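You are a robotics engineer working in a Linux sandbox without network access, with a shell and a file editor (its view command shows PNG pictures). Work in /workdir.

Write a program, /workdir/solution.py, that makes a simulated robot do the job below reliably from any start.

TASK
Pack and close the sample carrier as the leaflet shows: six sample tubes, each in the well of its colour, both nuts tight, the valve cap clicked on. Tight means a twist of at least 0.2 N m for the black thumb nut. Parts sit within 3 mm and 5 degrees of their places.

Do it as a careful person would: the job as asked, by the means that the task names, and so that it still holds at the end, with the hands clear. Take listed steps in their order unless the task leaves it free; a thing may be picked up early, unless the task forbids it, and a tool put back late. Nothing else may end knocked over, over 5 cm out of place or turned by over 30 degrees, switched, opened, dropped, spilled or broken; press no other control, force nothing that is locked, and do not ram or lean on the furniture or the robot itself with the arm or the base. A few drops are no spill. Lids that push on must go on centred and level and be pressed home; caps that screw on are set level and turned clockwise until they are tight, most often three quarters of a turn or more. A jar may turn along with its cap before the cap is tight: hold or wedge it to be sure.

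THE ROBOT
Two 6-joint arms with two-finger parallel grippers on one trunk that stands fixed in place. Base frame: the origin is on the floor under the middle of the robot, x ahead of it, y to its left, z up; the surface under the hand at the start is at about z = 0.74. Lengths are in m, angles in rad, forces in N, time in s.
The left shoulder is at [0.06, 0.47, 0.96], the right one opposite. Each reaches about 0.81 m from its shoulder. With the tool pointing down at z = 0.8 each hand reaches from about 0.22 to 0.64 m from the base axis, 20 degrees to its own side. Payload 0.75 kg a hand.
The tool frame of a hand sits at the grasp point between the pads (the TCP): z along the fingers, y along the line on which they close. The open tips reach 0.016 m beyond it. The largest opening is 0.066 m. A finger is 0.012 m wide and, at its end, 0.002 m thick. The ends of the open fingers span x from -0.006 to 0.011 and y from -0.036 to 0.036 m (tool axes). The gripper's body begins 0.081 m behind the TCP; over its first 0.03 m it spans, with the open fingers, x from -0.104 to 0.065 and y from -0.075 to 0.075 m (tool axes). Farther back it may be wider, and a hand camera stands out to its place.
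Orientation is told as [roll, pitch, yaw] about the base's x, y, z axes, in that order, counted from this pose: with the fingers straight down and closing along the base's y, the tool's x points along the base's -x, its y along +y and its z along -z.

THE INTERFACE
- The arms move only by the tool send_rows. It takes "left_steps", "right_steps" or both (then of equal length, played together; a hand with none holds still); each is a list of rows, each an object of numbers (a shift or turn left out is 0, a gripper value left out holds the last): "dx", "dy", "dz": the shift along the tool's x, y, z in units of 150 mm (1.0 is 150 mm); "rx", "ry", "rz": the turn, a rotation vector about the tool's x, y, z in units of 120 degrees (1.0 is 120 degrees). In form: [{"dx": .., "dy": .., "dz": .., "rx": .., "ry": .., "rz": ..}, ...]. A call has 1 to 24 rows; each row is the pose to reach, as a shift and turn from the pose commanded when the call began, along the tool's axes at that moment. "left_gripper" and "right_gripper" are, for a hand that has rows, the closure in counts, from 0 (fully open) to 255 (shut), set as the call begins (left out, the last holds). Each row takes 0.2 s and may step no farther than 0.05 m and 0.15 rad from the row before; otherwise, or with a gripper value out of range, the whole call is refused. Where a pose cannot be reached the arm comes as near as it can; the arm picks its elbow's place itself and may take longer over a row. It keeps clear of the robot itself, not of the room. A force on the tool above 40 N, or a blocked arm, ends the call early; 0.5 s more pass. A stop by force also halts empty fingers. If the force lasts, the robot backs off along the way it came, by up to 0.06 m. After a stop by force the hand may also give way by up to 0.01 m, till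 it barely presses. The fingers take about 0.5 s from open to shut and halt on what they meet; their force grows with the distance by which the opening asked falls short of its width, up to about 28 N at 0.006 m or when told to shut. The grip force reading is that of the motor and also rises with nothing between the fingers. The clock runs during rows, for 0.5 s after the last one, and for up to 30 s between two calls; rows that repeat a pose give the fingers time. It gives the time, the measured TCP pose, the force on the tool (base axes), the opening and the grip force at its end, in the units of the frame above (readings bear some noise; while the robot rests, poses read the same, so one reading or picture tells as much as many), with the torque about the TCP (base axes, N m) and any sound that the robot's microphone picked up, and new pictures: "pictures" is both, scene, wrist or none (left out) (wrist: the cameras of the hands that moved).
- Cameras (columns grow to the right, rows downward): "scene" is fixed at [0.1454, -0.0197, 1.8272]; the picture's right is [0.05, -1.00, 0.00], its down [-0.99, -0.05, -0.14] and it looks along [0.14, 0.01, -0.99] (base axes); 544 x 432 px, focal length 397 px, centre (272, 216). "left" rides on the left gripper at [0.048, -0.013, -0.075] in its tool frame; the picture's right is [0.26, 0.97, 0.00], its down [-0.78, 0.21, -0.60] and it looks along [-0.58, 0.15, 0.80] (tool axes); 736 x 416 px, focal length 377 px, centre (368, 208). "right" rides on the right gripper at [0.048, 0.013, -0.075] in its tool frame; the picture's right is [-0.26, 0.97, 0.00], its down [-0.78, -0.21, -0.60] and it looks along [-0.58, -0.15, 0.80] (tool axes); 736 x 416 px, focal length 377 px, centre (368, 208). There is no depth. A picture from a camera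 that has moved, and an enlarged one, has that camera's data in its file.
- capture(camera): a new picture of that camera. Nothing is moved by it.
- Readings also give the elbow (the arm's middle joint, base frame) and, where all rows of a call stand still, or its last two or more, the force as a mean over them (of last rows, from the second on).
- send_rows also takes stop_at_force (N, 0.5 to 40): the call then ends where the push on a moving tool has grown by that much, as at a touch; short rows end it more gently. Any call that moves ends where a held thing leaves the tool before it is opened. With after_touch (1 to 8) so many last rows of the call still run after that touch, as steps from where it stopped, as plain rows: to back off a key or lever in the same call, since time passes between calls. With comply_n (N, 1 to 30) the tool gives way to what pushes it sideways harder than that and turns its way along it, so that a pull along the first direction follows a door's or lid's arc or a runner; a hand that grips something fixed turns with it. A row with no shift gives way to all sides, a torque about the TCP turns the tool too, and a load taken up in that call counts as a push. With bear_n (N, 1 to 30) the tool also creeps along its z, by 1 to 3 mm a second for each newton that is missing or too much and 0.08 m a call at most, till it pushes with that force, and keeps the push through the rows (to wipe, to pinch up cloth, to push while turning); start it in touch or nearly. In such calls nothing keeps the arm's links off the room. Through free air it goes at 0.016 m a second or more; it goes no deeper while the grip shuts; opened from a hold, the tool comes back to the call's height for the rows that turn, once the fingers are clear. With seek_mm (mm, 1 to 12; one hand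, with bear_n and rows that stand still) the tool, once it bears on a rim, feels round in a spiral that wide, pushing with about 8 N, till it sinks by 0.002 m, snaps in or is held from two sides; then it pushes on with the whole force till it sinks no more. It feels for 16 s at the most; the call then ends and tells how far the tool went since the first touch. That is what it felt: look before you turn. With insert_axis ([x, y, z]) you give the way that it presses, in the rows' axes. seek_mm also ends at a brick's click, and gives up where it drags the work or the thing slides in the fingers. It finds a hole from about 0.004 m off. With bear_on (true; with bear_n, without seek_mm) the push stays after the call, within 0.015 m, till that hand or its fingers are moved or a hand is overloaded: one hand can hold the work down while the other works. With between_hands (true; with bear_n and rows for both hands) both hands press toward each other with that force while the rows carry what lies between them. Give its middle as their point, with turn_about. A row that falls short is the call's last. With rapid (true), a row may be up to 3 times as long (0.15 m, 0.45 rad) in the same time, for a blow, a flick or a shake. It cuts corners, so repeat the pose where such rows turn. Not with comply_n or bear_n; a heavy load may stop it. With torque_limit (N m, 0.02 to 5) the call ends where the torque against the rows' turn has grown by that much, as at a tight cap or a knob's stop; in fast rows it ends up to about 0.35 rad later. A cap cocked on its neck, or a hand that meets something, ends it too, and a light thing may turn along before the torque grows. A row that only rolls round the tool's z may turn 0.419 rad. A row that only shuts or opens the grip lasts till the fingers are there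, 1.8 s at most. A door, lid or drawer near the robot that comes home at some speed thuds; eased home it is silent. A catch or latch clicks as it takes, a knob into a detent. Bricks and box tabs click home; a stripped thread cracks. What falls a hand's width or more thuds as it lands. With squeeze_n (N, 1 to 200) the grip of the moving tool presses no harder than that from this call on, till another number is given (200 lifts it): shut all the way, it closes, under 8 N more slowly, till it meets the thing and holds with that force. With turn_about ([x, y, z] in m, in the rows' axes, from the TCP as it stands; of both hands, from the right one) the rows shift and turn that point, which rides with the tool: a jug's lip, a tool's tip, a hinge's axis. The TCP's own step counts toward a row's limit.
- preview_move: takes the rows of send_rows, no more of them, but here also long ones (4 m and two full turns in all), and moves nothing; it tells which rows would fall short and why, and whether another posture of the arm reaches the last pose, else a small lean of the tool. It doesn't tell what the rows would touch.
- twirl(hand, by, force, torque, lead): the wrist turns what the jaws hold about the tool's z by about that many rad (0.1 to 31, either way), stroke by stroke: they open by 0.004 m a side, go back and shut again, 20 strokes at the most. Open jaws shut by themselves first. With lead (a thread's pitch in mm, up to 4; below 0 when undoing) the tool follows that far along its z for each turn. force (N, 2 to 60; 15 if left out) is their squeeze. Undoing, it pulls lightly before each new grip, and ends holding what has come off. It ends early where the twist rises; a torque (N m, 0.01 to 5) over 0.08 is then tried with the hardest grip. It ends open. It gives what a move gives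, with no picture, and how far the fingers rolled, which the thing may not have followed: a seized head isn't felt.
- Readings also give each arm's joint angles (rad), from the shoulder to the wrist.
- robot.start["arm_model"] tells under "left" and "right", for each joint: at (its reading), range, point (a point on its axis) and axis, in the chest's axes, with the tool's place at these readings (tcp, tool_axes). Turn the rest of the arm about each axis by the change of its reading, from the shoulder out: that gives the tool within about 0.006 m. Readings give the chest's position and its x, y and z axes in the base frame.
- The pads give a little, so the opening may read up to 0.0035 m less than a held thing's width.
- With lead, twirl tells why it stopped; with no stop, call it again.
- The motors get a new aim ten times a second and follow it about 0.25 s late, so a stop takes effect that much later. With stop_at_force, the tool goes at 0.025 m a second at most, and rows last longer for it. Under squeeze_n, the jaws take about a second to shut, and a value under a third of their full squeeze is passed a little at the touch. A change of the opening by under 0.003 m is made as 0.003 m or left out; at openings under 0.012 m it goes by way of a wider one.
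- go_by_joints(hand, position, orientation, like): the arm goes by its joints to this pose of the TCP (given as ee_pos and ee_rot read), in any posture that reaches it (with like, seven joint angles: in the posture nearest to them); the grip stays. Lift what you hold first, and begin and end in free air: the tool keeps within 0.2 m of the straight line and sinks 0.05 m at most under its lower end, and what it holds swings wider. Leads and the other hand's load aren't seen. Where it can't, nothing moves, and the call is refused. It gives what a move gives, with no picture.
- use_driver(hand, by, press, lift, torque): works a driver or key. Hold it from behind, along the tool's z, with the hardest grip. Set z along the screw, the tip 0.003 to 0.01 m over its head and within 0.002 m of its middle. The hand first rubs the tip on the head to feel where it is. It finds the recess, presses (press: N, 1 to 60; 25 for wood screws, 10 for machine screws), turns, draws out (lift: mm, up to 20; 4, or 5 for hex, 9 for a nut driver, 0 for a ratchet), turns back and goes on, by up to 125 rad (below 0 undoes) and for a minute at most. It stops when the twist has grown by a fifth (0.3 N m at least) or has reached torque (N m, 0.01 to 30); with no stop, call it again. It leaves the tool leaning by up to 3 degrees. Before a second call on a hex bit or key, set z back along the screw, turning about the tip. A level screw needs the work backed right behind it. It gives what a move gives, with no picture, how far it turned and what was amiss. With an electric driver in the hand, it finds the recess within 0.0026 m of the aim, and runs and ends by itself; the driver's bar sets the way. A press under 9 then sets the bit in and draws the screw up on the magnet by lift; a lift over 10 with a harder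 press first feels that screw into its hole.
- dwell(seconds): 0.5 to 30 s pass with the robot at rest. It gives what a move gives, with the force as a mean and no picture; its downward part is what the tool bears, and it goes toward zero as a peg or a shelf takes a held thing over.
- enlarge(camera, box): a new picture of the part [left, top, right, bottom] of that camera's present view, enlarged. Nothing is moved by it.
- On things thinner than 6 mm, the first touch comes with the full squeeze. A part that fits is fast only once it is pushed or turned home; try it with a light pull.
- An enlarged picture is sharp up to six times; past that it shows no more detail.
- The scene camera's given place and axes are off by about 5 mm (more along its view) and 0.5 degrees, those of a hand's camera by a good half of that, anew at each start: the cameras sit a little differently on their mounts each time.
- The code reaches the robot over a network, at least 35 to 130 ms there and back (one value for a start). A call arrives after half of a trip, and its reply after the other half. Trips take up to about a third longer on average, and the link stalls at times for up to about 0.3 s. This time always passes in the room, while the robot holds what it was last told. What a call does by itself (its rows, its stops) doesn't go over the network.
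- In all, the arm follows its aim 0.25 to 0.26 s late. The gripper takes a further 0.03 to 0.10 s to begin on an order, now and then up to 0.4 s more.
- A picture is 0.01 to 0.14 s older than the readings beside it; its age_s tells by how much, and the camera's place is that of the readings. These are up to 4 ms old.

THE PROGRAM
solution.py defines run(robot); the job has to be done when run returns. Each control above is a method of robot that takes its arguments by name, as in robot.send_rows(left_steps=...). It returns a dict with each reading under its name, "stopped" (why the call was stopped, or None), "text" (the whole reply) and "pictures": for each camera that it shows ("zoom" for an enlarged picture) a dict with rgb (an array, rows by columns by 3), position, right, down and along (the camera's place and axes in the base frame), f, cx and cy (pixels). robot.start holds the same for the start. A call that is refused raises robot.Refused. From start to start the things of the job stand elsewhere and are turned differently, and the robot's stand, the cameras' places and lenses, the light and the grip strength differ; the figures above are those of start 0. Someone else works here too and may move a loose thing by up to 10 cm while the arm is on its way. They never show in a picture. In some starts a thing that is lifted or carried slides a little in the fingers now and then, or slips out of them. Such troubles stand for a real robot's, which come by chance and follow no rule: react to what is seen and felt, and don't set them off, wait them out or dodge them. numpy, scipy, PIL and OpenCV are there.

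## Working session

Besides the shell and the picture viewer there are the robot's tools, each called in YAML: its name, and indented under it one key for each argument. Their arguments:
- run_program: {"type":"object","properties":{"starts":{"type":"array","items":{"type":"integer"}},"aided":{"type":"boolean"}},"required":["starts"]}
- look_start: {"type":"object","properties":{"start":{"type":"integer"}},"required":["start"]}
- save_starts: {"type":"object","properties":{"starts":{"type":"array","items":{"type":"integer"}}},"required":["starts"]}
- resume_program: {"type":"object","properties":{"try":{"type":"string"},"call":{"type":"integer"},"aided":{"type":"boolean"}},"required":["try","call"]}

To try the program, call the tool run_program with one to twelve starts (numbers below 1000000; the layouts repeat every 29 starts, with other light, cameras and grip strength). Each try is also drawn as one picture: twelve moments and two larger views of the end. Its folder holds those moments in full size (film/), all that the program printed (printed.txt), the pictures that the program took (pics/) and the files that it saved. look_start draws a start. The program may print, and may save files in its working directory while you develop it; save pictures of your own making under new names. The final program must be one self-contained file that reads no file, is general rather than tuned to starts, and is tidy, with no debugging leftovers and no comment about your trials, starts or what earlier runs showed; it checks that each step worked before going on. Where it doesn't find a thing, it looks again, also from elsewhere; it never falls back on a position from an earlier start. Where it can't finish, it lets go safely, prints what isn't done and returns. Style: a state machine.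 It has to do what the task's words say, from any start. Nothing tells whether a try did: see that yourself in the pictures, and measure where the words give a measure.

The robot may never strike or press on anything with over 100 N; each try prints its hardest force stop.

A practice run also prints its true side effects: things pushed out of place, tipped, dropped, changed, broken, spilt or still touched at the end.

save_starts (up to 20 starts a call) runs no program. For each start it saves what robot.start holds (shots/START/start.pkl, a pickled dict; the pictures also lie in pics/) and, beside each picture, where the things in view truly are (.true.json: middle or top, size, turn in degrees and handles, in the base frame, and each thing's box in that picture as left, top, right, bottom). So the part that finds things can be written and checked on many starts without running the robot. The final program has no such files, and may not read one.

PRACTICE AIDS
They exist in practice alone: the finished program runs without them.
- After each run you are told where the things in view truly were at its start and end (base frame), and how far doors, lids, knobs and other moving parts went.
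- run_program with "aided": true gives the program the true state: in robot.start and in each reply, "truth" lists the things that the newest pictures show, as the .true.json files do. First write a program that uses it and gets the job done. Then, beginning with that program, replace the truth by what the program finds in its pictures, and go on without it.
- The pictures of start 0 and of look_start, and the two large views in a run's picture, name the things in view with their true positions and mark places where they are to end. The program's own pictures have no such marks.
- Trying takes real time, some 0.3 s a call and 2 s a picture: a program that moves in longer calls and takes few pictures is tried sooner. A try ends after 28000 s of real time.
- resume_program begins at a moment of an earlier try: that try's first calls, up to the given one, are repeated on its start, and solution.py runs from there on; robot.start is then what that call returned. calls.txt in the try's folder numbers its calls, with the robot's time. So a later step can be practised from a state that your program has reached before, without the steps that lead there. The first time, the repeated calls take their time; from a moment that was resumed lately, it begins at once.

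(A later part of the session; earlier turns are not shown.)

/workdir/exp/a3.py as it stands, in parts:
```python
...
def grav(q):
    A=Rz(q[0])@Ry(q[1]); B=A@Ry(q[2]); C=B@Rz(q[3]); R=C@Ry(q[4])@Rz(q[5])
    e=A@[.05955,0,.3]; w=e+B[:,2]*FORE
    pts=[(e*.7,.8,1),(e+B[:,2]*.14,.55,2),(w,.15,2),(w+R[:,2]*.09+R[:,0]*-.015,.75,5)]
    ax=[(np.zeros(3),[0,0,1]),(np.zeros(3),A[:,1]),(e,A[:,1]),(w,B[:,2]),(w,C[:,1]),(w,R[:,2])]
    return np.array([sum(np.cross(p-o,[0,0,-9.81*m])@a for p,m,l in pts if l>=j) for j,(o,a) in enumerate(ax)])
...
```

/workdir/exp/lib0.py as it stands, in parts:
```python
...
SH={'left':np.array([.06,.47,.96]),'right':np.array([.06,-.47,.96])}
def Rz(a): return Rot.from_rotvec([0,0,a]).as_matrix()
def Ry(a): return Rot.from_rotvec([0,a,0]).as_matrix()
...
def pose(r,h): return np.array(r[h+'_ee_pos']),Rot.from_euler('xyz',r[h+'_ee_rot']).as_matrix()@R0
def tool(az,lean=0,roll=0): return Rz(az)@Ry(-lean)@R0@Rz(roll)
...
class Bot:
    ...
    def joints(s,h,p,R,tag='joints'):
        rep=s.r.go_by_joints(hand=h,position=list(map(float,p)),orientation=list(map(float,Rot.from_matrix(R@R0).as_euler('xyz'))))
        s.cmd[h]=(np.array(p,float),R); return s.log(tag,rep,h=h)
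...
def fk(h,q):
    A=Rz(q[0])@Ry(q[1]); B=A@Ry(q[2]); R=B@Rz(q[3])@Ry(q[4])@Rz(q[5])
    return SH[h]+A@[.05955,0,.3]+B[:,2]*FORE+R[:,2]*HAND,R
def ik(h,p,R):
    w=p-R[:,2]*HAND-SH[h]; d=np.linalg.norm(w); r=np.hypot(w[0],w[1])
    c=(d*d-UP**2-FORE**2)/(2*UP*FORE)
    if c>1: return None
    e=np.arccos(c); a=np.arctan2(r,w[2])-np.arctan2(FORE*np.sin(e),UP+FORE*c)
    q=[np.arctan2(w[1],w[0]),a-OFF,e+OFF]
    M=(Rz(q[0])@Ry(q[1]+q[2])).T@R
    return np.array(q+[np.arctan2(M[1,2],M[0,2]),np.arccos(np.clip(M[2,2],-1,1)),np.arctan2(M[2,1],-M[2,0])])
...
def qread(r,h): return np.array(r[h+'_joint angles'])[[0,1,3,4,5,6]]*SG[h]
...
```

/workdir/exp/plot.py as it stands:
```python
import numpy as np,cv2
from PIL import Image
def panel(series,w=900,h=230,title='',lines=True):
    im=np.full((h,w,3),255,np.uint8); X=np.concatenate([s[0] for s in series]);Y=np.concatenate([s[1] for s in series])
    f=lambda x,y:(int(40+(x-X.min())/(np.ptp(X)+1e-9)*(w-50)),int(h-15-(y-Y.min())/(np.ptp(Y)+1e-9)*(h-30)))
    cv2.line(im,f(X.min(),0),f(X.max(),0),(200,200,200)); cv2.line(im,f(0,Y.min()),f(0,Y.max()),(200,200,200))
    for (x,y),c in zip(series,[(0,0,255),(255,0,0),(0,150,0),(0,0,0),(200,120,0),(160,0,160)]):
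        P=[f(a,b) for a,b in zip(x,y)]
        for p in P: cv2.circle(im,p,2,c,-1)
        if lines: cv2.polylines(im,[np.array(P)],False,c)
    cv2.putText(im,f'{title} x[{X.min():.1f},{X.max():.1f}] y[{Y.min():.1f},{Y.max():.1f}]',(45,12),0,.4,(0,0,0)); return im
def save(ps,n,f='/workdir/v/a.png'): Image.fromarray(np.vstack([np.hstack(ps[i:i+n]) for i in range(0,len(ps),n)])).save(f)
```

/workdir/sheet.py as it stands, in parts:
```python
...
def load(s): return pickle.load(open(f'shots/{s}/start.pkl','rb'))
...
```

View /workdir/v/a.png

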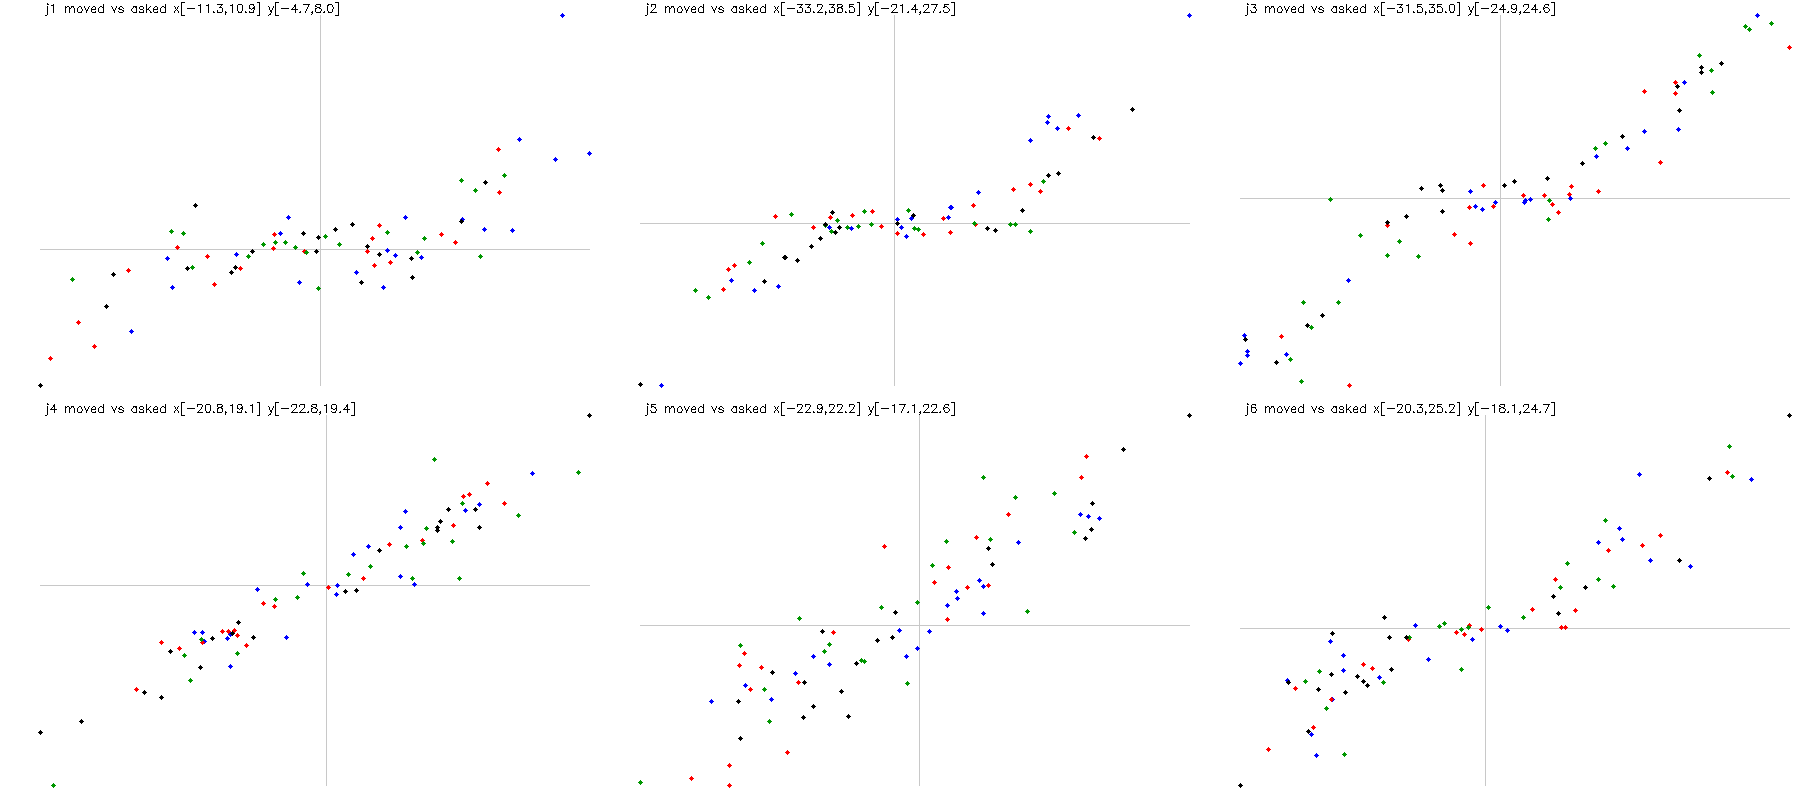

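```bash
cd /workdir/exp; cat > a8.py <<'E'
from a3 import *
from plot import *
rec=pickle.load(open(f'/workdir/runs/007_start0/rec.pkl','rb'));h='left'
Qi=np.array([ik(h,*pose(r,h)) for _,_,r in rec]);Qm=np.array([qread(r,h) for _,_,r in rec]); print((Qi-Qm).std(0)*1000)
G=np.array([grav(q) for q in Qm]); C=np.array([Q[h][-1] for _,Q,_ in rec])
sag=G*np.array([0,2.9,2.8,0,0,0])/1000
rec1=pickle.load(open(f'/workdir/runs/007_start1/rec.pkl','rb')); Q1=np.array([qread(r,h) for _,_,r in rec1]); print((Q1-Qm).std(0)*1000)
for k in range(32,62):
    print(len(rec[k][1][h]),' | '.join(f'{(C[k,j]+sag[k,j]-Qm[k-1,j])*1000:5.1f} {(C[k,j]+sag[k,j]-Qm[k,j])*1000:5.1f} {(C[k,j]+sag[k,j]-Q1[k,j])*1000:5.1f}' for j in range(6)))
E
python3 a8.py
```

```text
[0.62 0.77 1.19 0.92 1.16 1.08]
[1.79 2.7  4.65 2.78 4.59 3.88]
1   4.0   4.0   2.0 |  17.9  12.9  12.9 | -25.4  -6.4  -4.4 |  -7.3  -2.3  -4.3 | -20.3  -5.3  -3.3 |  19.2   1.2   3.2
5   6.2   4.2   4.2 |  -8.1  -8.1 -10.1 |  36.6  12.6   5.6 |   2.6   2.6  -0.4 |  10.2  -2.8   4.2 | -16.6  -9.6  -4.6
4  -2.0  -4.0  -2.0 |   5.8   5.8   3.8 |  -7.2   4.8   8.8 |   5.0   0.0   0.0 |  -3.5   1.5  -0.5 |  -4.3  -7.3  -0.3
3  -8.1  -6.1  -6.1 |  -6.6  -6.6  -6.6 |   3.6   2.6   5.6 |  -6.7  -3.7  -3.7 |   0.1   2.1  -4.9 | -18.0  -4.0  -8.0
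5 -10.1  -8.1  -5.1 |  15.4  12.4  13.4 |   7.2   7.2   1.2 |  11.1   5.1  -0.9 |  -6.6  -5.6   3.4 |  14.5   1.5   3.5
3   0.0   3.0   3.0 |   2.7   9.7   5.7 |   3.8   3.8  -0.2 |  -3.0   2.0   3.0 |   4.5   1.5  -3.5 |  -6.3  -6.3  -6.3
1  -0.7  -0.7  -0.7 |  26.7  15.7  13.7 |  -2.3  -2.3  -6.3 |  -5.1  -0.1  -4.1 |   2.1  -1.9  -1.9 |  -2.8  -0.8  -2.8
3  -4.7  -4.7  -2.7 |   7.4   7.4   4.4 |  17.7   4.7   4.7 |  -3.9  -1.9  -3.9 | -17.3  -1.3   1.7 |   7.7   4.7   4.7
3   3.0   2.0   0.0 |  -1.2  -1.2  -3.2 |  -9.2  -5.2  -9.2 |   9.0  -2.0  -2.0 |  13.5  -5.5  -3.5 |  -7.3  -4.3  -2.3
2  -5.7  -5.7  -5.7 |  10.2  10.2   7.2 |   7.6   7.6   3.6 |  -1.0   1.0   1.0 | -17.8  -2.8  -0.8 |   5.3   5.3  -1.7
2  -1.8  -1.8  -0.8 |  22.1  10.1  12.1 |  -0.3   1.7  -4.3 | -10.1  -3.1  -7.1 |  -1.0  -4.0  -4.0 | -15.2  -3.2  -4.2
4   2.0   2.0   3.0 | -13.0 -13.0  -8.0 |  -3.2   9.8   6.8 |   7.0  -2.0  -2.0 |   6.5   1.5  -2.5 |   7.7  -4.3  -7.3
5   5.1   5.1   5.1 |   8.5   8.5  13.5 |  22.9   7.9   5.9 |   9.1  -0.9   4.1 |   4.3  -6.7  -0.7 | -10.0  -6.0  -3.0
1   8.0   6.0   6.0 |  -2.4  -4.4   4.6 | -17.5   4.5  -7.5 |  -9.9  -0.9  -0.9 |  -4.7  -9.7   1.3 |  -9.4  -4.4  -1.4
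2   0.0   0.0   0.0 | -15.0 -13.0  -8.0 |  16.8  15.8   6.8 |  -3.0   3.0   2.0 | -14.5  -3.5  -0.5 |   4.7  -4.3   0.7
1   3.0   3.0   3.0 | -16.2 -16.2  -9.2 |  -1.1  -0.1  -3.1 |   7.6   1.6  -2.4 | -15.8 -10.8  -7.8 |   9.2   0.2   2.2
1   3.4   3.4   3.4 |   0.6   2.6   7.6 |   3.0   5.0   2.0 | -12.3  -6.3  -2.3 |  14.3  -4.7   0.3 |  -1.3  -1.3  -1.3
2   0.0   0.0   0.0 | -11.0 -11.0  -6.0 |  18.8  13.8   1.8 |   3.0   0.0   2.0 | -17.5 -10.5   1.5 | -13.3  -7.3  -7.3
5  -6.6  -6.6  -4.6 |   6.4   6.4   9.4 |  19.4  14.4   5.4 |  10.7   0.7   0.7 |   2.8  -4.2   0.8 |   5.9  -1.1  -0.1
3   7.6   3.6   3.6 | -21.8 -14.8 -11.8 |   8.5   8.5  -0.5 |  -3.2  -2.2  -2.2 | -14.1  -9.1  -2.1 |  -3.6  -3.6  -2.6
2  -4.0  -4.0  -4.0 |  -4.1  -4.1  -1.1 |   8.8   3.8  -0.2 |  -9.0   2.0  -5.0 | -12.5  -9.5  -5.5 | -14.3  -7.3  -4.3
2  -2.0  -2.0  -2.0 | -22.0 -15.0 -15.0 |  -3.9  -0.9  -2.9 |   5.6  -1.4   0.6 | -17.5 -10.5  -8.5 |   4.8   0.8   2.8
3  -2.8  -2.8  -2.8 |   4.3   4.3   4.3 |  -2.2  -2.2  -4.2 |  -8.0  -3.0   0.0 |  -9.8  -5.8   2.2 |  -7.3  -7.3  -5.3
2  -4.0  -4.0  -4.0 |   2.8   2.8   2.8 |   6.8   6.8   4.8 |   0.0   0.0  -3.0 |   1.5  -2.5   3.5 | -11.3 -11.3  -9.3
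2 -11.1  -7.1  -5.1 | -10.8 -10.8 -10.8 |  12.2  12.2   7.2 |   7.8   2.8   2.8 | -14.6 -10.6  -0.6 | -13.8  -4.8  -2.8
5  -4.2  -2.2  -2.2 |  -2.6  -2.6  -2.6 | -12.2  -9.2  -3.2 | -13.4  -3.4  -3.4 |   3.5  -1.5  -5.5 |  12.6   1.6   3.6
4   2.0   2.0   2.0 |   2.8   2.8   2.8 |   9.8  11.8   9.8 |   5.0   0.0  -2.0 |  -3.5  -5.5  -5.5 | -13.3   2.7  -2.3
5   2.5   2.5   2.5 | -20.7 -15.7 -15.7 |   8.0   6.0   6.0 |  10.2   0.2   5.2 |   8.0  -4.0  -4.0 |  -2.8  -2.8  -5.8
5   2.8   2.8   2.8 |  18.7  14.7   9.7 |  19.4   6.4  13.4 |  -5.4  -0.4  -0.4 | -10.2   1.8  -5.2 |   5.5   5.5   2.5
3   2.0   2.0   2.0 |   3.9  -4.1  -6.1 |  -3.2   4.8   6.8 |  -5.0  -2.0  -3.0 |  -5.5   1.5  -3.5 |   2.7   4.7   4.7
```

```bash
cd /workdir/exp; cat > a8.py <<'E'
from a3 import *
from plot import *
ps=[]
for h in SH:
  R=[pickle.load(open(f'/workdir/runs/007_start{s}/rec.pkl','rb')) for s in (0,1)]
  Q=[np.array([qread(r,h) for _,_,r in rec]) for rec in R]; P=[np.array([pose(r,h)[0] for _,_,r in rec]) for rec in R]
  t=np.array([r['time_s'] for _,_,r in R[0]]); d=(Q[0]-Q[1])*1000
  ps+=[panel([(t,d[:,1]),(t,d[:,2]),(t,d[:,4])],title='j2 j3 j5'),panel([(t,d[:,0]),(t,d[:,3]),(t,d[:,5])],title='j1 j4 j6'),panel([(t,(P[0]-P[1])[:,k]*1000) for k in range(3)],title='xyz'),panel([(t,d[:,1]+d[:,2]+d[:,4])],title='pitch')]
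save(ps,2)
E
python3 a8.py
```

```text
(no output)
```

View /workdir/v/a.png

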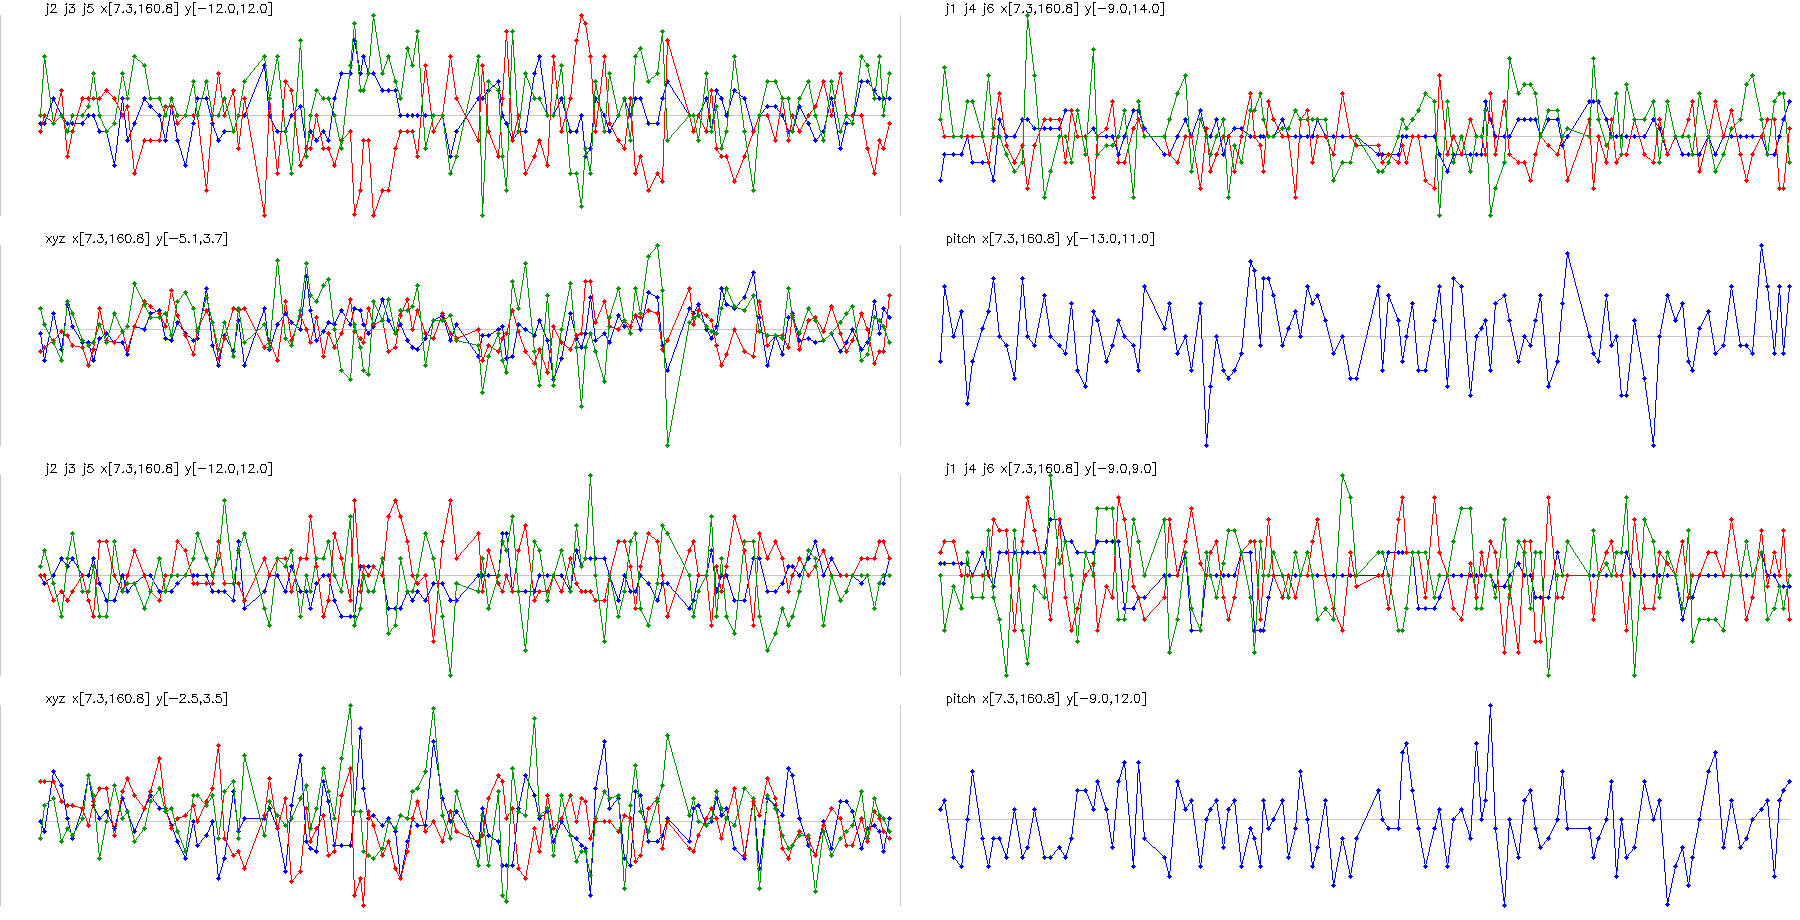

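```bash
cd /workdir; cat >> exp/lib0.py <<'E'
def grav(q):
    A=Rz(q[0])@Ry(q[1]); B=A@Ry(q[2]); C=B@Rz(q[3]); R=C@Ry(q[4])@Rz(q[5])
    e=A@[.05955,0,.3]; w=e+B[:,2]*FORE
    pts=[(e*.7,.8,1),(e+B[:,2]*.14,.55,2),(w,.15,2),(w+R[:,2]*.09+R[:,0]*-.015,.75,5)]
    ax=[(np.zeros(3),[0,0,1]),(np.zeros(3),A[:,1]),(e,A[:,1]),(w,B[:,2]),(w,C[:,1]),(w,R[:,2])]
    return np.array([sum(np.cross(p-o,[0,0,-9.81*m])@a for p,m,l in pts if l>=j) for j,(o,a) in enumerate(ax)])
def jac(h,q):
    p=fk(h,q)[0]; return np.array([(fk(h,q+e*1e-6)[0]-p)/1e-6 for e in np.eye(6)]).T
def qest(r,h):
    q=qread(r,h); J=jac(h,q); return q+np.linalg.solve(J.T@J/.00012**2+np.eye(6)/.0006**2,J.T@(np.array(r[h+'_ee_pos'])-fk(h,q)[0])/.00012**2)
def rows_for(c,poses):
    p0,Ra=c
    return [dict(zip(['dx','dy','dz','rx','ry','rz'],map(float,list(Ra.T@(p-p0)/.15)+list(Rot.from_matrix(Ra.T@R).as_rotvec()/np.radians(120))))) for p,R in poses]
E
cat > exp/e4.py <<'E'
def run(robot):
    b=Bot(robot); rng=np.random.default_rng(2); rec=[]
    centres=[(.3,.0,.93,0),(.5,.0,.92,0),(.58,0,.9,0),(.66,0,.9,.5)]
    u={}
    for h in SH:
        p=SH[h]+[.3,0,0]; b.joints(h,p,tool(0)); u[h]=ik(h,p,tool(0))
    def send(Q,tag,goal):
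        r=robot.send_rows(**{h+'_steps':rows_for(b.cmd[h],[fk(h,x) for x in Q[h]]) for h in SH})
        for h in SH: b.cmd[h]=fk(h,Q[h][-1]); u[h]=Q[h][-1]
        if r['stopped']: print(r['stopped'])
        b.last=r; rec.append((tag,Q,{k:v for k,v in r.items() if k not in('pictures','truth')},goal))
    def plan(h,p,R,n,neutral):
        q0=qest(b.last,h); q1=ik(h,p,R); g=grav(q1); sag=g*np.array([0,2.9,2.8,10,10,0])/1000
        w=np.array([5,2.6+1.55*abs(g[1]),11,3,3,6])/1000; d=np.clip((q1-q0)/.0005,-1,1)
        e0=q0-grav(q0)*np.array([0,2.9,2.8,10,10,0])/1000+w*d; e1=q1-sag+w*d
        U=[u[h]+(e0-u[h])*i/3 for i in(1,2,3)]+[e0+(e1-e0)*i/n for i in range(1,n+1)]+[e1]*2
        if neutral: U+=[e1-w*d*i/2 for i in(1,2)]
        return U,q1
    for d,_,z,lean in centres:
        c={}
        for h in SH:
            az=(-.55 if h=='left' else .55) if d>.4 else 0
            c[h]=(SH[h]*[1,1,0]+[d*np.cos(az),d*np.sin(az),z+.03*(h=='left')],tool(az,lean,rng.uniform(-.5,.5)))
        send({h:[u[h]+(ik(h,*c[h])-u[h])*i/16 for i in range(1,17)] for h in SH},'far',None)
        for k in range(18):
            Q={};goal={}; big=k%3==0
            for h in SH:
                if big: c[h]=(c[h][0]+[0,0,.015*(1 if k%6 else -1)]+rng.normal(0,.002,3),Rot.from_rotvec(rng.normal(0,.01,3)).as_matrix()@c[h][1])
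                elif k%3==2: c[h]=(c[h][0]+rng.normal(0,.001,3),c[h][1])
                Q[h],goal[h]=plan(h,*c[h],7 if big else 2,k<12)
            send(Q,'big' if big else 'same' if k%3==1 else 'small',goal)
            print(d,rec[-1][0],k<12,*[np.round((pose(b.last,h)[0]-c[h][0])*1000,1) for h in SH],np.round((qest(b.last,'left')-goal['left'])*1000,1))
    pickle.dump(rec,open('rec.pkl','wb'))
E
cat exp/lib0.py exp/e4.py > solution.py
```

```text
(no output)
```

run_program:
  starts: [3]
  aided: true

```text
start 3: the program ran to its end; ended at 206 s after 78 calls; force stops 4, the hardest at 40 N; side effects: none; picture: runs/008_start3/film.png
truly, at the start (base frame, m): carrier base middle [0.476, 0.185, 0.759], turned -105.0 degrees; gasket ring middle [0.351, 0.457, 0.753], turned -98.0 degrees; desiccant cartridge middle [0.642, -0.129, 0.782], turned -60.0 degrees; keeper disc middle [0.394, -0.037, 0.75], turned -79.0 degrees; carrier bell middle [0.534, 0.474, 0.801], turned -81.0 degrees; red sample tube middle [0.645, 0.062, 0.771], turned 11.0 degrees; yellow sample tube middle [0.603, -0.214, 0.771], turned -95.0 degrees; green sample tube middle [0.644, 0.126, 0.771], turned 101.0 degrees; blue sample tube middle [0.439, -0.161, 0.771], turned 168.0 degrees; white sample tube middle [0.295, 0.111, 0.771], turned -173.0 degrees; orange sample tube middle [0.385, -0.167, 0.771], turned -171.0 degrees; black thumb nut middle [0.402, 0.347, 0.747], turned -27.0 degrees; black thumb nut middle [0.613, 0.308, 0.747], turned 118.0 degrees; valve cap middle [0.351, 0.086, 0.748], turned -152.0 degrees; gasket rest middle [0.351, 0.457, 0.745], turned -98.0 degrees; purple sample tube middle [0.509, -0.131, 0.775], turned -61.0 degrees
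truly, at the end (base frame, m): carrier base middle [0.476, 0.185, 0.759], turned -105.0 degrees; gasket ring middle [0.351, 0.457, 0.753], turned -98.0 degrees; desiccant cartridge middle [0.642, -0.129, 0.782], turned -60.0 degrees; carrier bell middle [0.534, 0.474, 0.801], turned -81.0 degrees; red sample tube middle [0.645, 0.062, 0.771], turned 11.0 degrees; green sample tube middle [0.644, 0.126, 0.771], turned 101.0 degrees; blue sample tube middle [0.439, -0.161, 0.771], turned 168.0 degrees; white sample tube middle [0.295, 0.111, 0.771], turned -173.0 degrees; orange sample tube middle [0.385, -0.167, 0.771], turned -171.0 degrees; black thumb nut middle [0.402, 0.347, 0.747], turned -27.0 degrees; black thumb nut middle [0.613, 0.308, 0.747], turned 118.0 degrees; valve cap middle [0.351, 0.086, 0.748], turned -152.0 degrees; purple sample tube middle [0.509, -0.131, 0.775], turned -61.0 degrees; sample holder middle [0.535, -0.065, 0.749], turned -90.0 degrees; sample carrier leaflet middle [0.805, 0.225, 0.873], turned -96.0 degrees; gasket rest middle [0.351, 0.457, 0.745], turned -98.0 degrees
[-34.7  26.1 -38.1] [-14.   -1.5  -9.9] [  8.9  95.7 -33.8  -7.  223.1 -10.8]
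0.58 same True [-33.4  25.3 -25.8] [-13.5  -2.7  -8.1] [  8.9  67.2 -23.3  -7.  215.8  -8.8]
0.58 small True [-34.1  25.7 -34.1] [-12.9  -0.9  -0.3] [  8.4  88.1 -33.1  -5.2 222.  -12.7]
0.58 big False [-39.   24.5 -29.2] [-12.7  -3.6  -7.9] [  3.8  52.7  16.5 -10.9 200.4 -12.4]
0.58 same False [-36.2  23.3 -17.8] [-14.   -4.9  -8.3] [  3.4  42.2  -5.1  -7.1 210.9 -11.4]
0.58 small False [-42.   27.5 -31.3] [-12.8  -5.1 -11.2] [  3.4  48.2  34.7  -4.3 203.9 -13.9]
0.58 big False [-30.7  19.5 -14.1] [-13.5  -2.8  -9.4] [  2.6  72.4 -79.9  -6.6 239.9 -20.5]
0.58 same False [-36.2  23.4 -29.4] [-10.1  -1.7  -0.7] [  2.7  76.6 -31.3  -4.6 227.6 -18.5]
0.58 small False [-36.   23.8 -19.7] [-13.7  -3.5  -8.9] [  4.1  56.2 -26.7  -6.7 230.  -16.9]
0.66 big True [-40.   28.  -52.4] [-14.2  -6.2 -18.9] [  3.2  28.6  56.7   4.3 183.4 -16.7]
0.66 same True [-40.9  28.1 -51.8] [-11.1  -6.  -15.3] [  3.2  24.8  61.6   2.3 183.3 -11.7]
0.66 small True [-40.3  26.6 -47.5] [-10.9  -3.3  -9.3] [  2.4  18.3  60.9  -0.  180.8 -11. ]
0.66 big True [-33.7  26.2 -42.5] [-10.1  -2.5  -5. ] [  6.7  33.7  16.9   4.7 200.9 -11.4]
0.66 same True [-33.4  26.  -42.9] [-10.3  -4.7  -6.9] [  6.6  39.7   6.1   4.6 209.5 -16.4]
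0.66 small True [-35.7  27.7 -51.2] [-9.3 -3.4 -4.2] [  7.7  39.2  33.    2.4 194.4 -12.6]
0.66 big True [-40.   30.5 -54.1] [-11.9  -8.  -18.4] [  7.7  29.9  60.    2.5 185.8 -13.6]
0.66 same True [-37.7  29.2 -47.4] [-11.5  -4.2 -14.1] [  7.8  24.5  49.7   2.5 187.7 -15.6]
0.66 small True [-38.7  30.4 -50.1] [-11.8  -7.1 -15.2] [  8.4  23.9  59.5   3.  183.6 -16.6]
0.66 big True [-35.5  24.  -43.3] [-10.2  -2.7  -5.1] [  2.5  34.   19.8   3.6 199.9 -12.4]
0.66 same True [-37.2  25.1 -49.7] [-11.1  -5.   -7.9] [  2.6  37.6  32.4   3.6 196.1 -16.4]
0.66 small True [-36.8  24.1 -49.2] [-10.9  -6.3 -13.7] [  2.   35.1  36.7   3.2 187.5 -15.1]
0.66 big False [-41.5  30.7 -54. ] [-12.9  -5.3 -15.4] [  6.1  23.8  69.8  10.4 185.2 -18. ]
0.66 same False [-37.2  27.6 -40.6] [-9.9 -4.3 -8.8] [  6.   10.   56.    8.3 181.2 -20. ]
0.66 small False [-34.7  27.6 -34.9] [-12.3  -4.9 -16. ] [  7.3  11.2  36.   10.2 193.8 -21.4]
0.66 big False [-32.9  26.5 -35.1] [-7.9 -1.3 -4.7] [  7.8  22.   15.4   8.6 203.9 -20.7]
0.66 same False [-31.4  25.4 -30.9] [-11.1  -5.1 -10. ] [  7.6  25.6  -4.7   8.6 216.1 -22.7]
0.66 small False [-31.5  25.3 -31.9] [-12.   -5.6 -11.9] [  6.8  25.7  -1.7  10.4 212.6 -26.6]
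```

```bash
cd /workdir; d=$(ls -d runs/* | tail -1); head -54 $d/printed.txt
```

```text
0.3 big True [ 0.1  1.3 -0.4] [ 0.  -0.6 -1.1] [ 3.2 -0.9  2.4  1.6 -4.2  1. ]
0.3 same True [1.4 0.8 0.5] [ 2.4 -0.2  0.9] [ 3.   1.9 -4.2 -0.5 -0.3  1. ]
0.3 small True [-0.8  1.4 -0.7] [-0.7  0.5 -0.6] [ 1.6 -1.1  3.6  4.6 -1.2 -3.7]
0.3 big True [0.7 0.1 0.1] [ 0.6 -0.9  0.6] [-0.5  1.9 -2.4  1.7  0.2 -4.3]
0.3 same True [-0.3  0.1 -0.7] [-2.2  0.5 -2.3] [ 0.1  1.5  1.   0.1  0.1 -2.3]
0.3 small True [ 0.4 -0.   0.2] [ 1.  -0.4  1.3] [-0.3  2.  -3.   0.2  2.4 -0.8]
0.3 big True [-1.4  1.4 -2.3] [-0.2 -0.5 -0.5] [3.9 4.6 3.1 0.8 2.  1.4]
0.3 same True [ 2.4 -0.6  1.5] [1.7 0.3 1.7] [-1.4  0.4 -5.8 -0.3 -2.5 -0.6]
0.3 small True [-1.3  1.1 -1.4] [-0.8 -0.1 -0.4] [3.2 1.5 3.1 0.6 2.3 1. ]
0.3 big True [ 1.3 -0.1  1.1] [1.4 0.6 1.6] [-1.5  0.  -3.9  2.1 -0.6  2.1]
0.3 same True [-1.1 -0.4 -0.2] [-0.8 -0.4 -0.2] [-0.9 -0.5  1.3 -1.5  2.9 -1.9]
0.3 small True [0.3 0.8 0.7] [ 1.9 -0.9  0.9] [ 0.5  0.5 -2.9  3.4  2.4  2.6]
0.3 big False [-0.4  0.8 -1.3] [-1.2  0.1 -1.4] [ 0.8  0.6  4.3  3.2 -4.6 -0.6]
0.3 same False [0.7 0.1 1.4] [ 1.3 -0.9  0.5] [ 0.9  0.5 -5.4 -0.7  4.7  2.4]
0.3 small False [ 0.4  0.8 -0.7] [-1.3 -0.4 -1.1] [ 0.3  1.8  0.6  4.3 -3.  -0.2]
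0.3 big False [0.7 0.4 1.1] [ 1.4 -1.4  1.4] [ 2.6  2.6 -6.4 -2.3  5.5  9.5]
0.3 same False [-0.5  0.5 -0.3] [-0.8 -0.6 -0.9] [ 0.3 -0.4  2.   2.8 -1.2  2.5]
0.3 small False [ 1.2 -0.4  0.7] [-0.7  0.4 -0.6] [-2.1  2.3 -4.9  1.5  2.4  2.3]
0.5 big True [-0.2  1.8 -1.1] [ 0.8  0.8 -1.5] [ 3.5  1.1  2.1 -1.3  2.8  0.2]
0.5 same True [1.3 0.1 2.9] [-1.5 -0.5  1. ] [ 2.  -2.8 -5.1 -1.1  2.1  0.2]
0.5 small True [1.  0.3 1. ] [-0.2 -1.  -1.4] [ 1.7 -0.  -3.3 -0.5  1.2 -1.5]
0.5 big True [ 0.6 -1.9  1. ] [1.3 0.8 1.8] [-2.   0.5 -4.  -1.2 -3.1  2.6]
0.5 same True [0.3 0.1 0.1] [-0.2 -1.1 -0.1] [-0.1 -2.9  4.3  1.2 -5.6 -4.4]
0.5 small True [-0.9 -0.1 -2. ] [-0.1 -0.2  0.9] [-0.1  4.5 -0.8 -2.8  4.2  0.4]
0.5 big True [ 0.4  0.2 -0.5] [-1.6 -1.  -1.1] [-0.3  2.5 -2.4  2.7  1.4  3.8]
0.5 same True [-0.9 -0.2 -0.3] [1.1 1.2 0.8] [-0.4 -2.1  4.5 -2.3 -1.9  0.8]
0.5 small True [ 1.2  0.5 -0.7] [-1.2  0.9 -0.6] [ 2.4  0.8  1.2 -0.4 -5.9  1.7]
0.5 big True [ 1.6 -0.2  1.7] [ 1.3 -0.1  0.8] [ 1.7 -1.9 -2.5 -0.6 -4.1  1. ]
0.5 same True [-1.4  1.2 -1.9] [-1.7 -1.2 -3.4] [-0.3 -1.1  7.9  2.4 -0.1 -5. ]
0.5 small True [-1.6 -0.  -0.4] [-1.   0.3  0.4] [-0.7 -4.4  8.4 -2.5 -3.2  7.4]
0.5 big False [-1.3 -0.6 -1.7] [-1.  -1.  -1.3] [-1.6  0.2  5.4 -1.8 -2.9 -3.9]
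0.5 same False [ 0.1 -0.7  1. ] [0.9 0.  0.5] [-0.9  0.4 -4.1 -0.5  3.6 -1.9]
0.5 small False [ 1.  -0.3 -0. ] [-0.6  0.  -0.3] [ 0.7  2.6 -4.4 -0.6  0.6  4.9]
0.5 big False [0.8 0.5 1.1] [1.5 0.3 2.8] [-0.2  2.4 -7.5  4.3  7.  -1. ]
0.5 same False [ 0.4 -0.1  1.1] [-0.5 -0.9 -0. ] [-0.4 -0.3 -3.5  1.2  2.2  6. ]
0.5 small False [-1.1  0.2 -3.8] [0.4 0.7 0.6] [-0.3  5.1  4.  -1.2 -0.1 -3.8]
stopped in row 4 (left hand): the force on the tool passed its limit at 40 N (the readings are from after the stop); the commanded pose is now the measured one
0.58 big True [ -8.9   9.1 -19. ] [-8.1  0.4  1.7] [  7.8  57.8 -46.8  -7.7  84.1 -10.7]
stopped in row 4 (left hand): the force on the tool passed its limit at 40 N (the readings are from after the stop); the commanded pose is now the measured one
0.58 same True [-25.9  19.8 -22.7] [-10.8  -0.7   2.2] [  8.1  71.9 -51.4  -7.6 184.5 -14.7]
0.58 small True [-25.7  18.7 -25.1] [-8.4 -5.1  0.1] [  7.4  64.3 -28.6  -9.6 165.7  -9.1]
stopped in row 10 (left hand): the force on the tool passed its limit at 40 N (the readings are from after the stop); the commanded pose is now the measured one
0.58 big True [-33.3  24.2 -23.6] [-12.4  -3.   -5.1] [  7.6  50.5   1.8  -6.6 195.2 -19.2]
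stopped in row 8 (left hand): the force on the tool passed its limit at 40 N (the readings are from after the stop); the commanded pose is now the measured one
0.58 same True [-35.5  25.6 -29. ] [-12.7  -3.3  -6.9] [  7.7  74.3 -22.4  -6.6 221.2 -14.2]
0.58 small True [-34.5  25.9 -27.7] [-13.2  -2.6  -6.4] [  9.2  73.4 -25.5  -6.7 220.5  -8.3]
0.58 big True [-39.6  27.4 -34.8] [-14.8  -3.5  -9.8] [  7.4  51.1  43.7  -9.2 185.4 -18.1]
0.58 same True [-38.2  27.5 -27.8] [-12.9  -3.3  -9.4] [  7.8  37.   45.   -6.1 184.6 -13.1]
0.58 small True [-38.5  28.2 -30.9] [-12.2  -2.5  -1.6] [  7.8  42.4  45.9  -4.1 183.8 -13.1]
0.58 big True [-34.7  26.1 -38.1] [-14.   -1.5  -9.9] [  8.9  95.7 -33.8  -7.  223.1 -10.8]
0.58 same True [-33.4  25.3 -25.8] [-13.5  -2.7  -8.1] [  8.9  67.2 -23.3  -7.  215.8  -8.8]
0.58 small True [-34.1  25.7 -34.1] [-12.9  -0.9  -0.3] [  8.4  88.1 -33.1  -5.2 222.  -12.7]
0.58 big False [-39.   24.5 -29.2] [-12.7  -3.6  -7.9] [  3.8  52.7  16.5 -10.9 200.4 -12.4]
0.58 same False [-36.2  23.3 -17.8] [-14.   -4.9  -8.3] [  3.4  42.2  -5.1  -7.1 210.9 -11.4]
```

```bash
cd /workdir/exp; cat > a9.py <<'E'
from a3 import *
from lib0 import *
rec=pickle.load(open(f'/workdir/runs/008_start3/rec.pkl','rb'))
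for h in ['right']:
  Qm=np.array([qest(r[2],h) for r in rec])
  for k in list(range(12,19))+list(range(20,38)):
    if rec[k][0]=='far': continue
    U=np.array(rec[k][1][h]); g=grav(Qm[k]); sag=g*np.array([0,2.9,2.8,10,10,0])/1000; n=-3 if len(U) in(9,14) else -1
    print(rec[k][0][:3],n,' | '.join(f'{(U[n,j]+sag[j]-Qm[k-1,j])*1000:5.1f} {(Qm[k,j]-Qm[k-1,j])*1000:5.1f} {(U[n,j]+sag[j]-Qm[k,j])*1000:5.1f}' for j in range(6)),rec[k][2]['time_s'])
E
python3 a9.py; sed -n 5,8p ../runs/008_start3/calls.txt | cut -c1-400
```

```text
sma -3  -5.4  -2.0  -3.4 |  -0.2   0.5  -0.7 | -13.4  -6.5  -6.9 |  -4.2  -4.0  -0.2 |  -3.2  -2.9  -0.3 |  -8.9  -7.0  -1.9 40.3
big -1  -7.4  -1.9  -5.5 |  23.4  13.6   9.8 |  47.8  43.4   4.3 |   4.1   1.5   2.6 | -56.3 -58.5   2.2 |   9.3   7.0   2.3 43.3
sam -1  -5.5  -2.3  -3.3 |   9.9   4.2   5.7 | -17.6 -12.1  -5.5 |  -2.8  -3.0   0.2 |   8.2   7.8   0.4 |  -9.7  -4.0  -5.7 45.4
sma -1  11.5   4.4   7.1 | -12.7  -1.8 -11.0 |  20.6  10.5  10.2 |   5.4   3.7   1.7 |  -8.3  -0.8  -7.5 |  11.2  -0.0  11.2 47.4
big -1  -6.9  -7.1   0.2 | -32.6 -24.6  -8.0 | -32.5 -26.4  -6.0 |  -6.3  -2.1  -4.2 |  44.8  43.0   1.7 | -13.8 -17.0   3.2 50.4
sam -1  10.2   5.1   5.2 |   6.1  -0.1   6.2 |  15.9   8.6   7.3 |  -4.2  -3.6  -0.6 |  -4.3  -3.2  -1.1 |  15.2   4.0  11.2 52.4
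sma -1  11.5   5.1   6.4 |   9.0   2.6   6.5 |  -1.4   0.2  -1.6 |   5.0   7.1  -2.0 |  -4.9   0.4  -5.3 |  17.8  10.0   7.8 54.4
big -3   5.5   0.7   4.8 |  29.7  19.0  10.7 | -13.1  -3.2  -9.9 |  -4.5  -0.5  -4.0 | -37.3 -39.4   2.1 |  -2.4  -2.0  -0.4 61.8
sam -3  -2.2  -0.4  -1.8 | -18.1  -8.6  -9.4 |  12.1   6.2   5.9 |  -4.0   1.8  -5.8 |   8.1   7.0   1.0 |   7.8   0.0   7.8 64.2
sma -3  -6.5  -2.8  -3.8 |  15.7   3.3  12.4 |  14.1   4.5   9.5 |  -5.8  -3.5  -2.3 |  -9.6  -5.5  -4.1 |   1.0   0.0   1.0 66.6
big -3   6.6   3.2   3.5 | -19.3  -3.5 -15.8 | -62.0 -59.5  -2.4 | -14.7 -15.3   0.6 |  52.5  52.6  -0.1 |   7.1   3.0   4.1 70.0
sam -3  -6.5  -4.5  -2.0 | -15.9  -5.5 -10.4 |  19.5  16.0   3.6 |   6.5   7.2  -0.7 |  -6.1  -8.8   2.7 |  -7.9  -3.0  -4.9 72.4
sma -3   5.8   1.4   4.4 |  17.3   2.3  15.0 | -22.5 -13.3  -9.3 |  -6.6  -5.9  -0.7 |  13.8  14.8  -1.0 |  -7.2  -2.0  -5.2 75.0
big -3 -10.6  -7.1  -3.6 |  27.7  12.9  14.8 |  40.3  33.9   6.4 |  15.2  16.0  -0.8 | -45.7 -39.3  -6.4 | -11.3  -5.0  -6.3 78.4
sam -3   6.4   3.7   2.7 |  13.0   1.1  11.9 | -15.5  -8.7  -6.8 |  -6.8  -7.1   0.3 |  -6.3  -5.3  -1.0 |  -3.9  -2.0  -1.9 81.0
sma -3   6.1   2.4   3.7 | -20.0  -7.2 -12.8 |  24.6  18.3   6.3 |   6.3   7.2  -0.9 |  -5.5  -5.7   0.2 |  11.2   2.0   9.2 83.4
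big -3  -7.7  -2.5  -5.2 | -42.9 -29.4 -13.5 | -22.2 -12.6  -9.5 | -12.8 -14.2   1.4 |  23.5  17.7   5.8 |   7.8   2.0   5.8 86.8
sam -3  -1.9  -0.3  -1.6 |  14.9   4.3  10.6 |  12.4   7.0   5.5 |   7.4   3.9   3.5 |   5.7   5.3   0.4 |  -2.4  -0.0  -2.4 89.2
sma -3  -3.3  -0.3  -3.0 | -23.0 -11.1 -11.9 |  14.0   5.4   8.6 |   3.5   4.9  -1.4 |  -8.8  -5.1  -3.7 |  -6.5  -7.0   0.5 91.7
big -1   8.4   2.6   5.9 |  41.2  25.2  15.9 |  19.1  15.4   3.6 | -10.5  -6.8  -3.7 | -30.5 -30.1  -0.4 | -14.6 -16.0   1.4 94.7
sam -1   5.9   0.6   5.2 |  16.0   2.6  13.4 | -18.3 -10.9  -7.5 |  -3.7  -2.1  -1.5 |   5.6   3.8   1.8 |  13.4   5.0   8.4 96.7
sma -1   8.0   2.3   5.7 | -19.4  -5.6 -13.8 |  23.9  14.6   9.3 |   4.4   5.1  -0.7 |  -9.2  -6.2  -3.0 |  11.3   2.0   9.3 98.7
big -1  11.0   5.9   5.2 | -26.1 -11.3 -14.8 | -44.0 -43.8  -0.2 |  -7.2  -6.7  -0.6 |  44.2  48.3  -4.1 |   6.8   2.0   4.8 101.7
sam -1   1.8   0.0   1.8 | -14.9  -4.4 -10.4 |  21.7  17.4   4.3 |   5.4   0.0   5.4 | -10.1 -10.8   0.6 |  -7.2  -2.0  -5.2 103.7
sma -1   6.2   2.4   3.8 |  25.6  13.3  12.3 | -25.9 -20.7  -5.2 |   5.4   1.4   4.0 |   7.4   8.6  -1.2 |   7.9   0.0   7.9 105.8
5 13.2 s send_rows
6 15.6 s send_rows
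7 19.0 s send_rows
8 21.4 s send_rows
```

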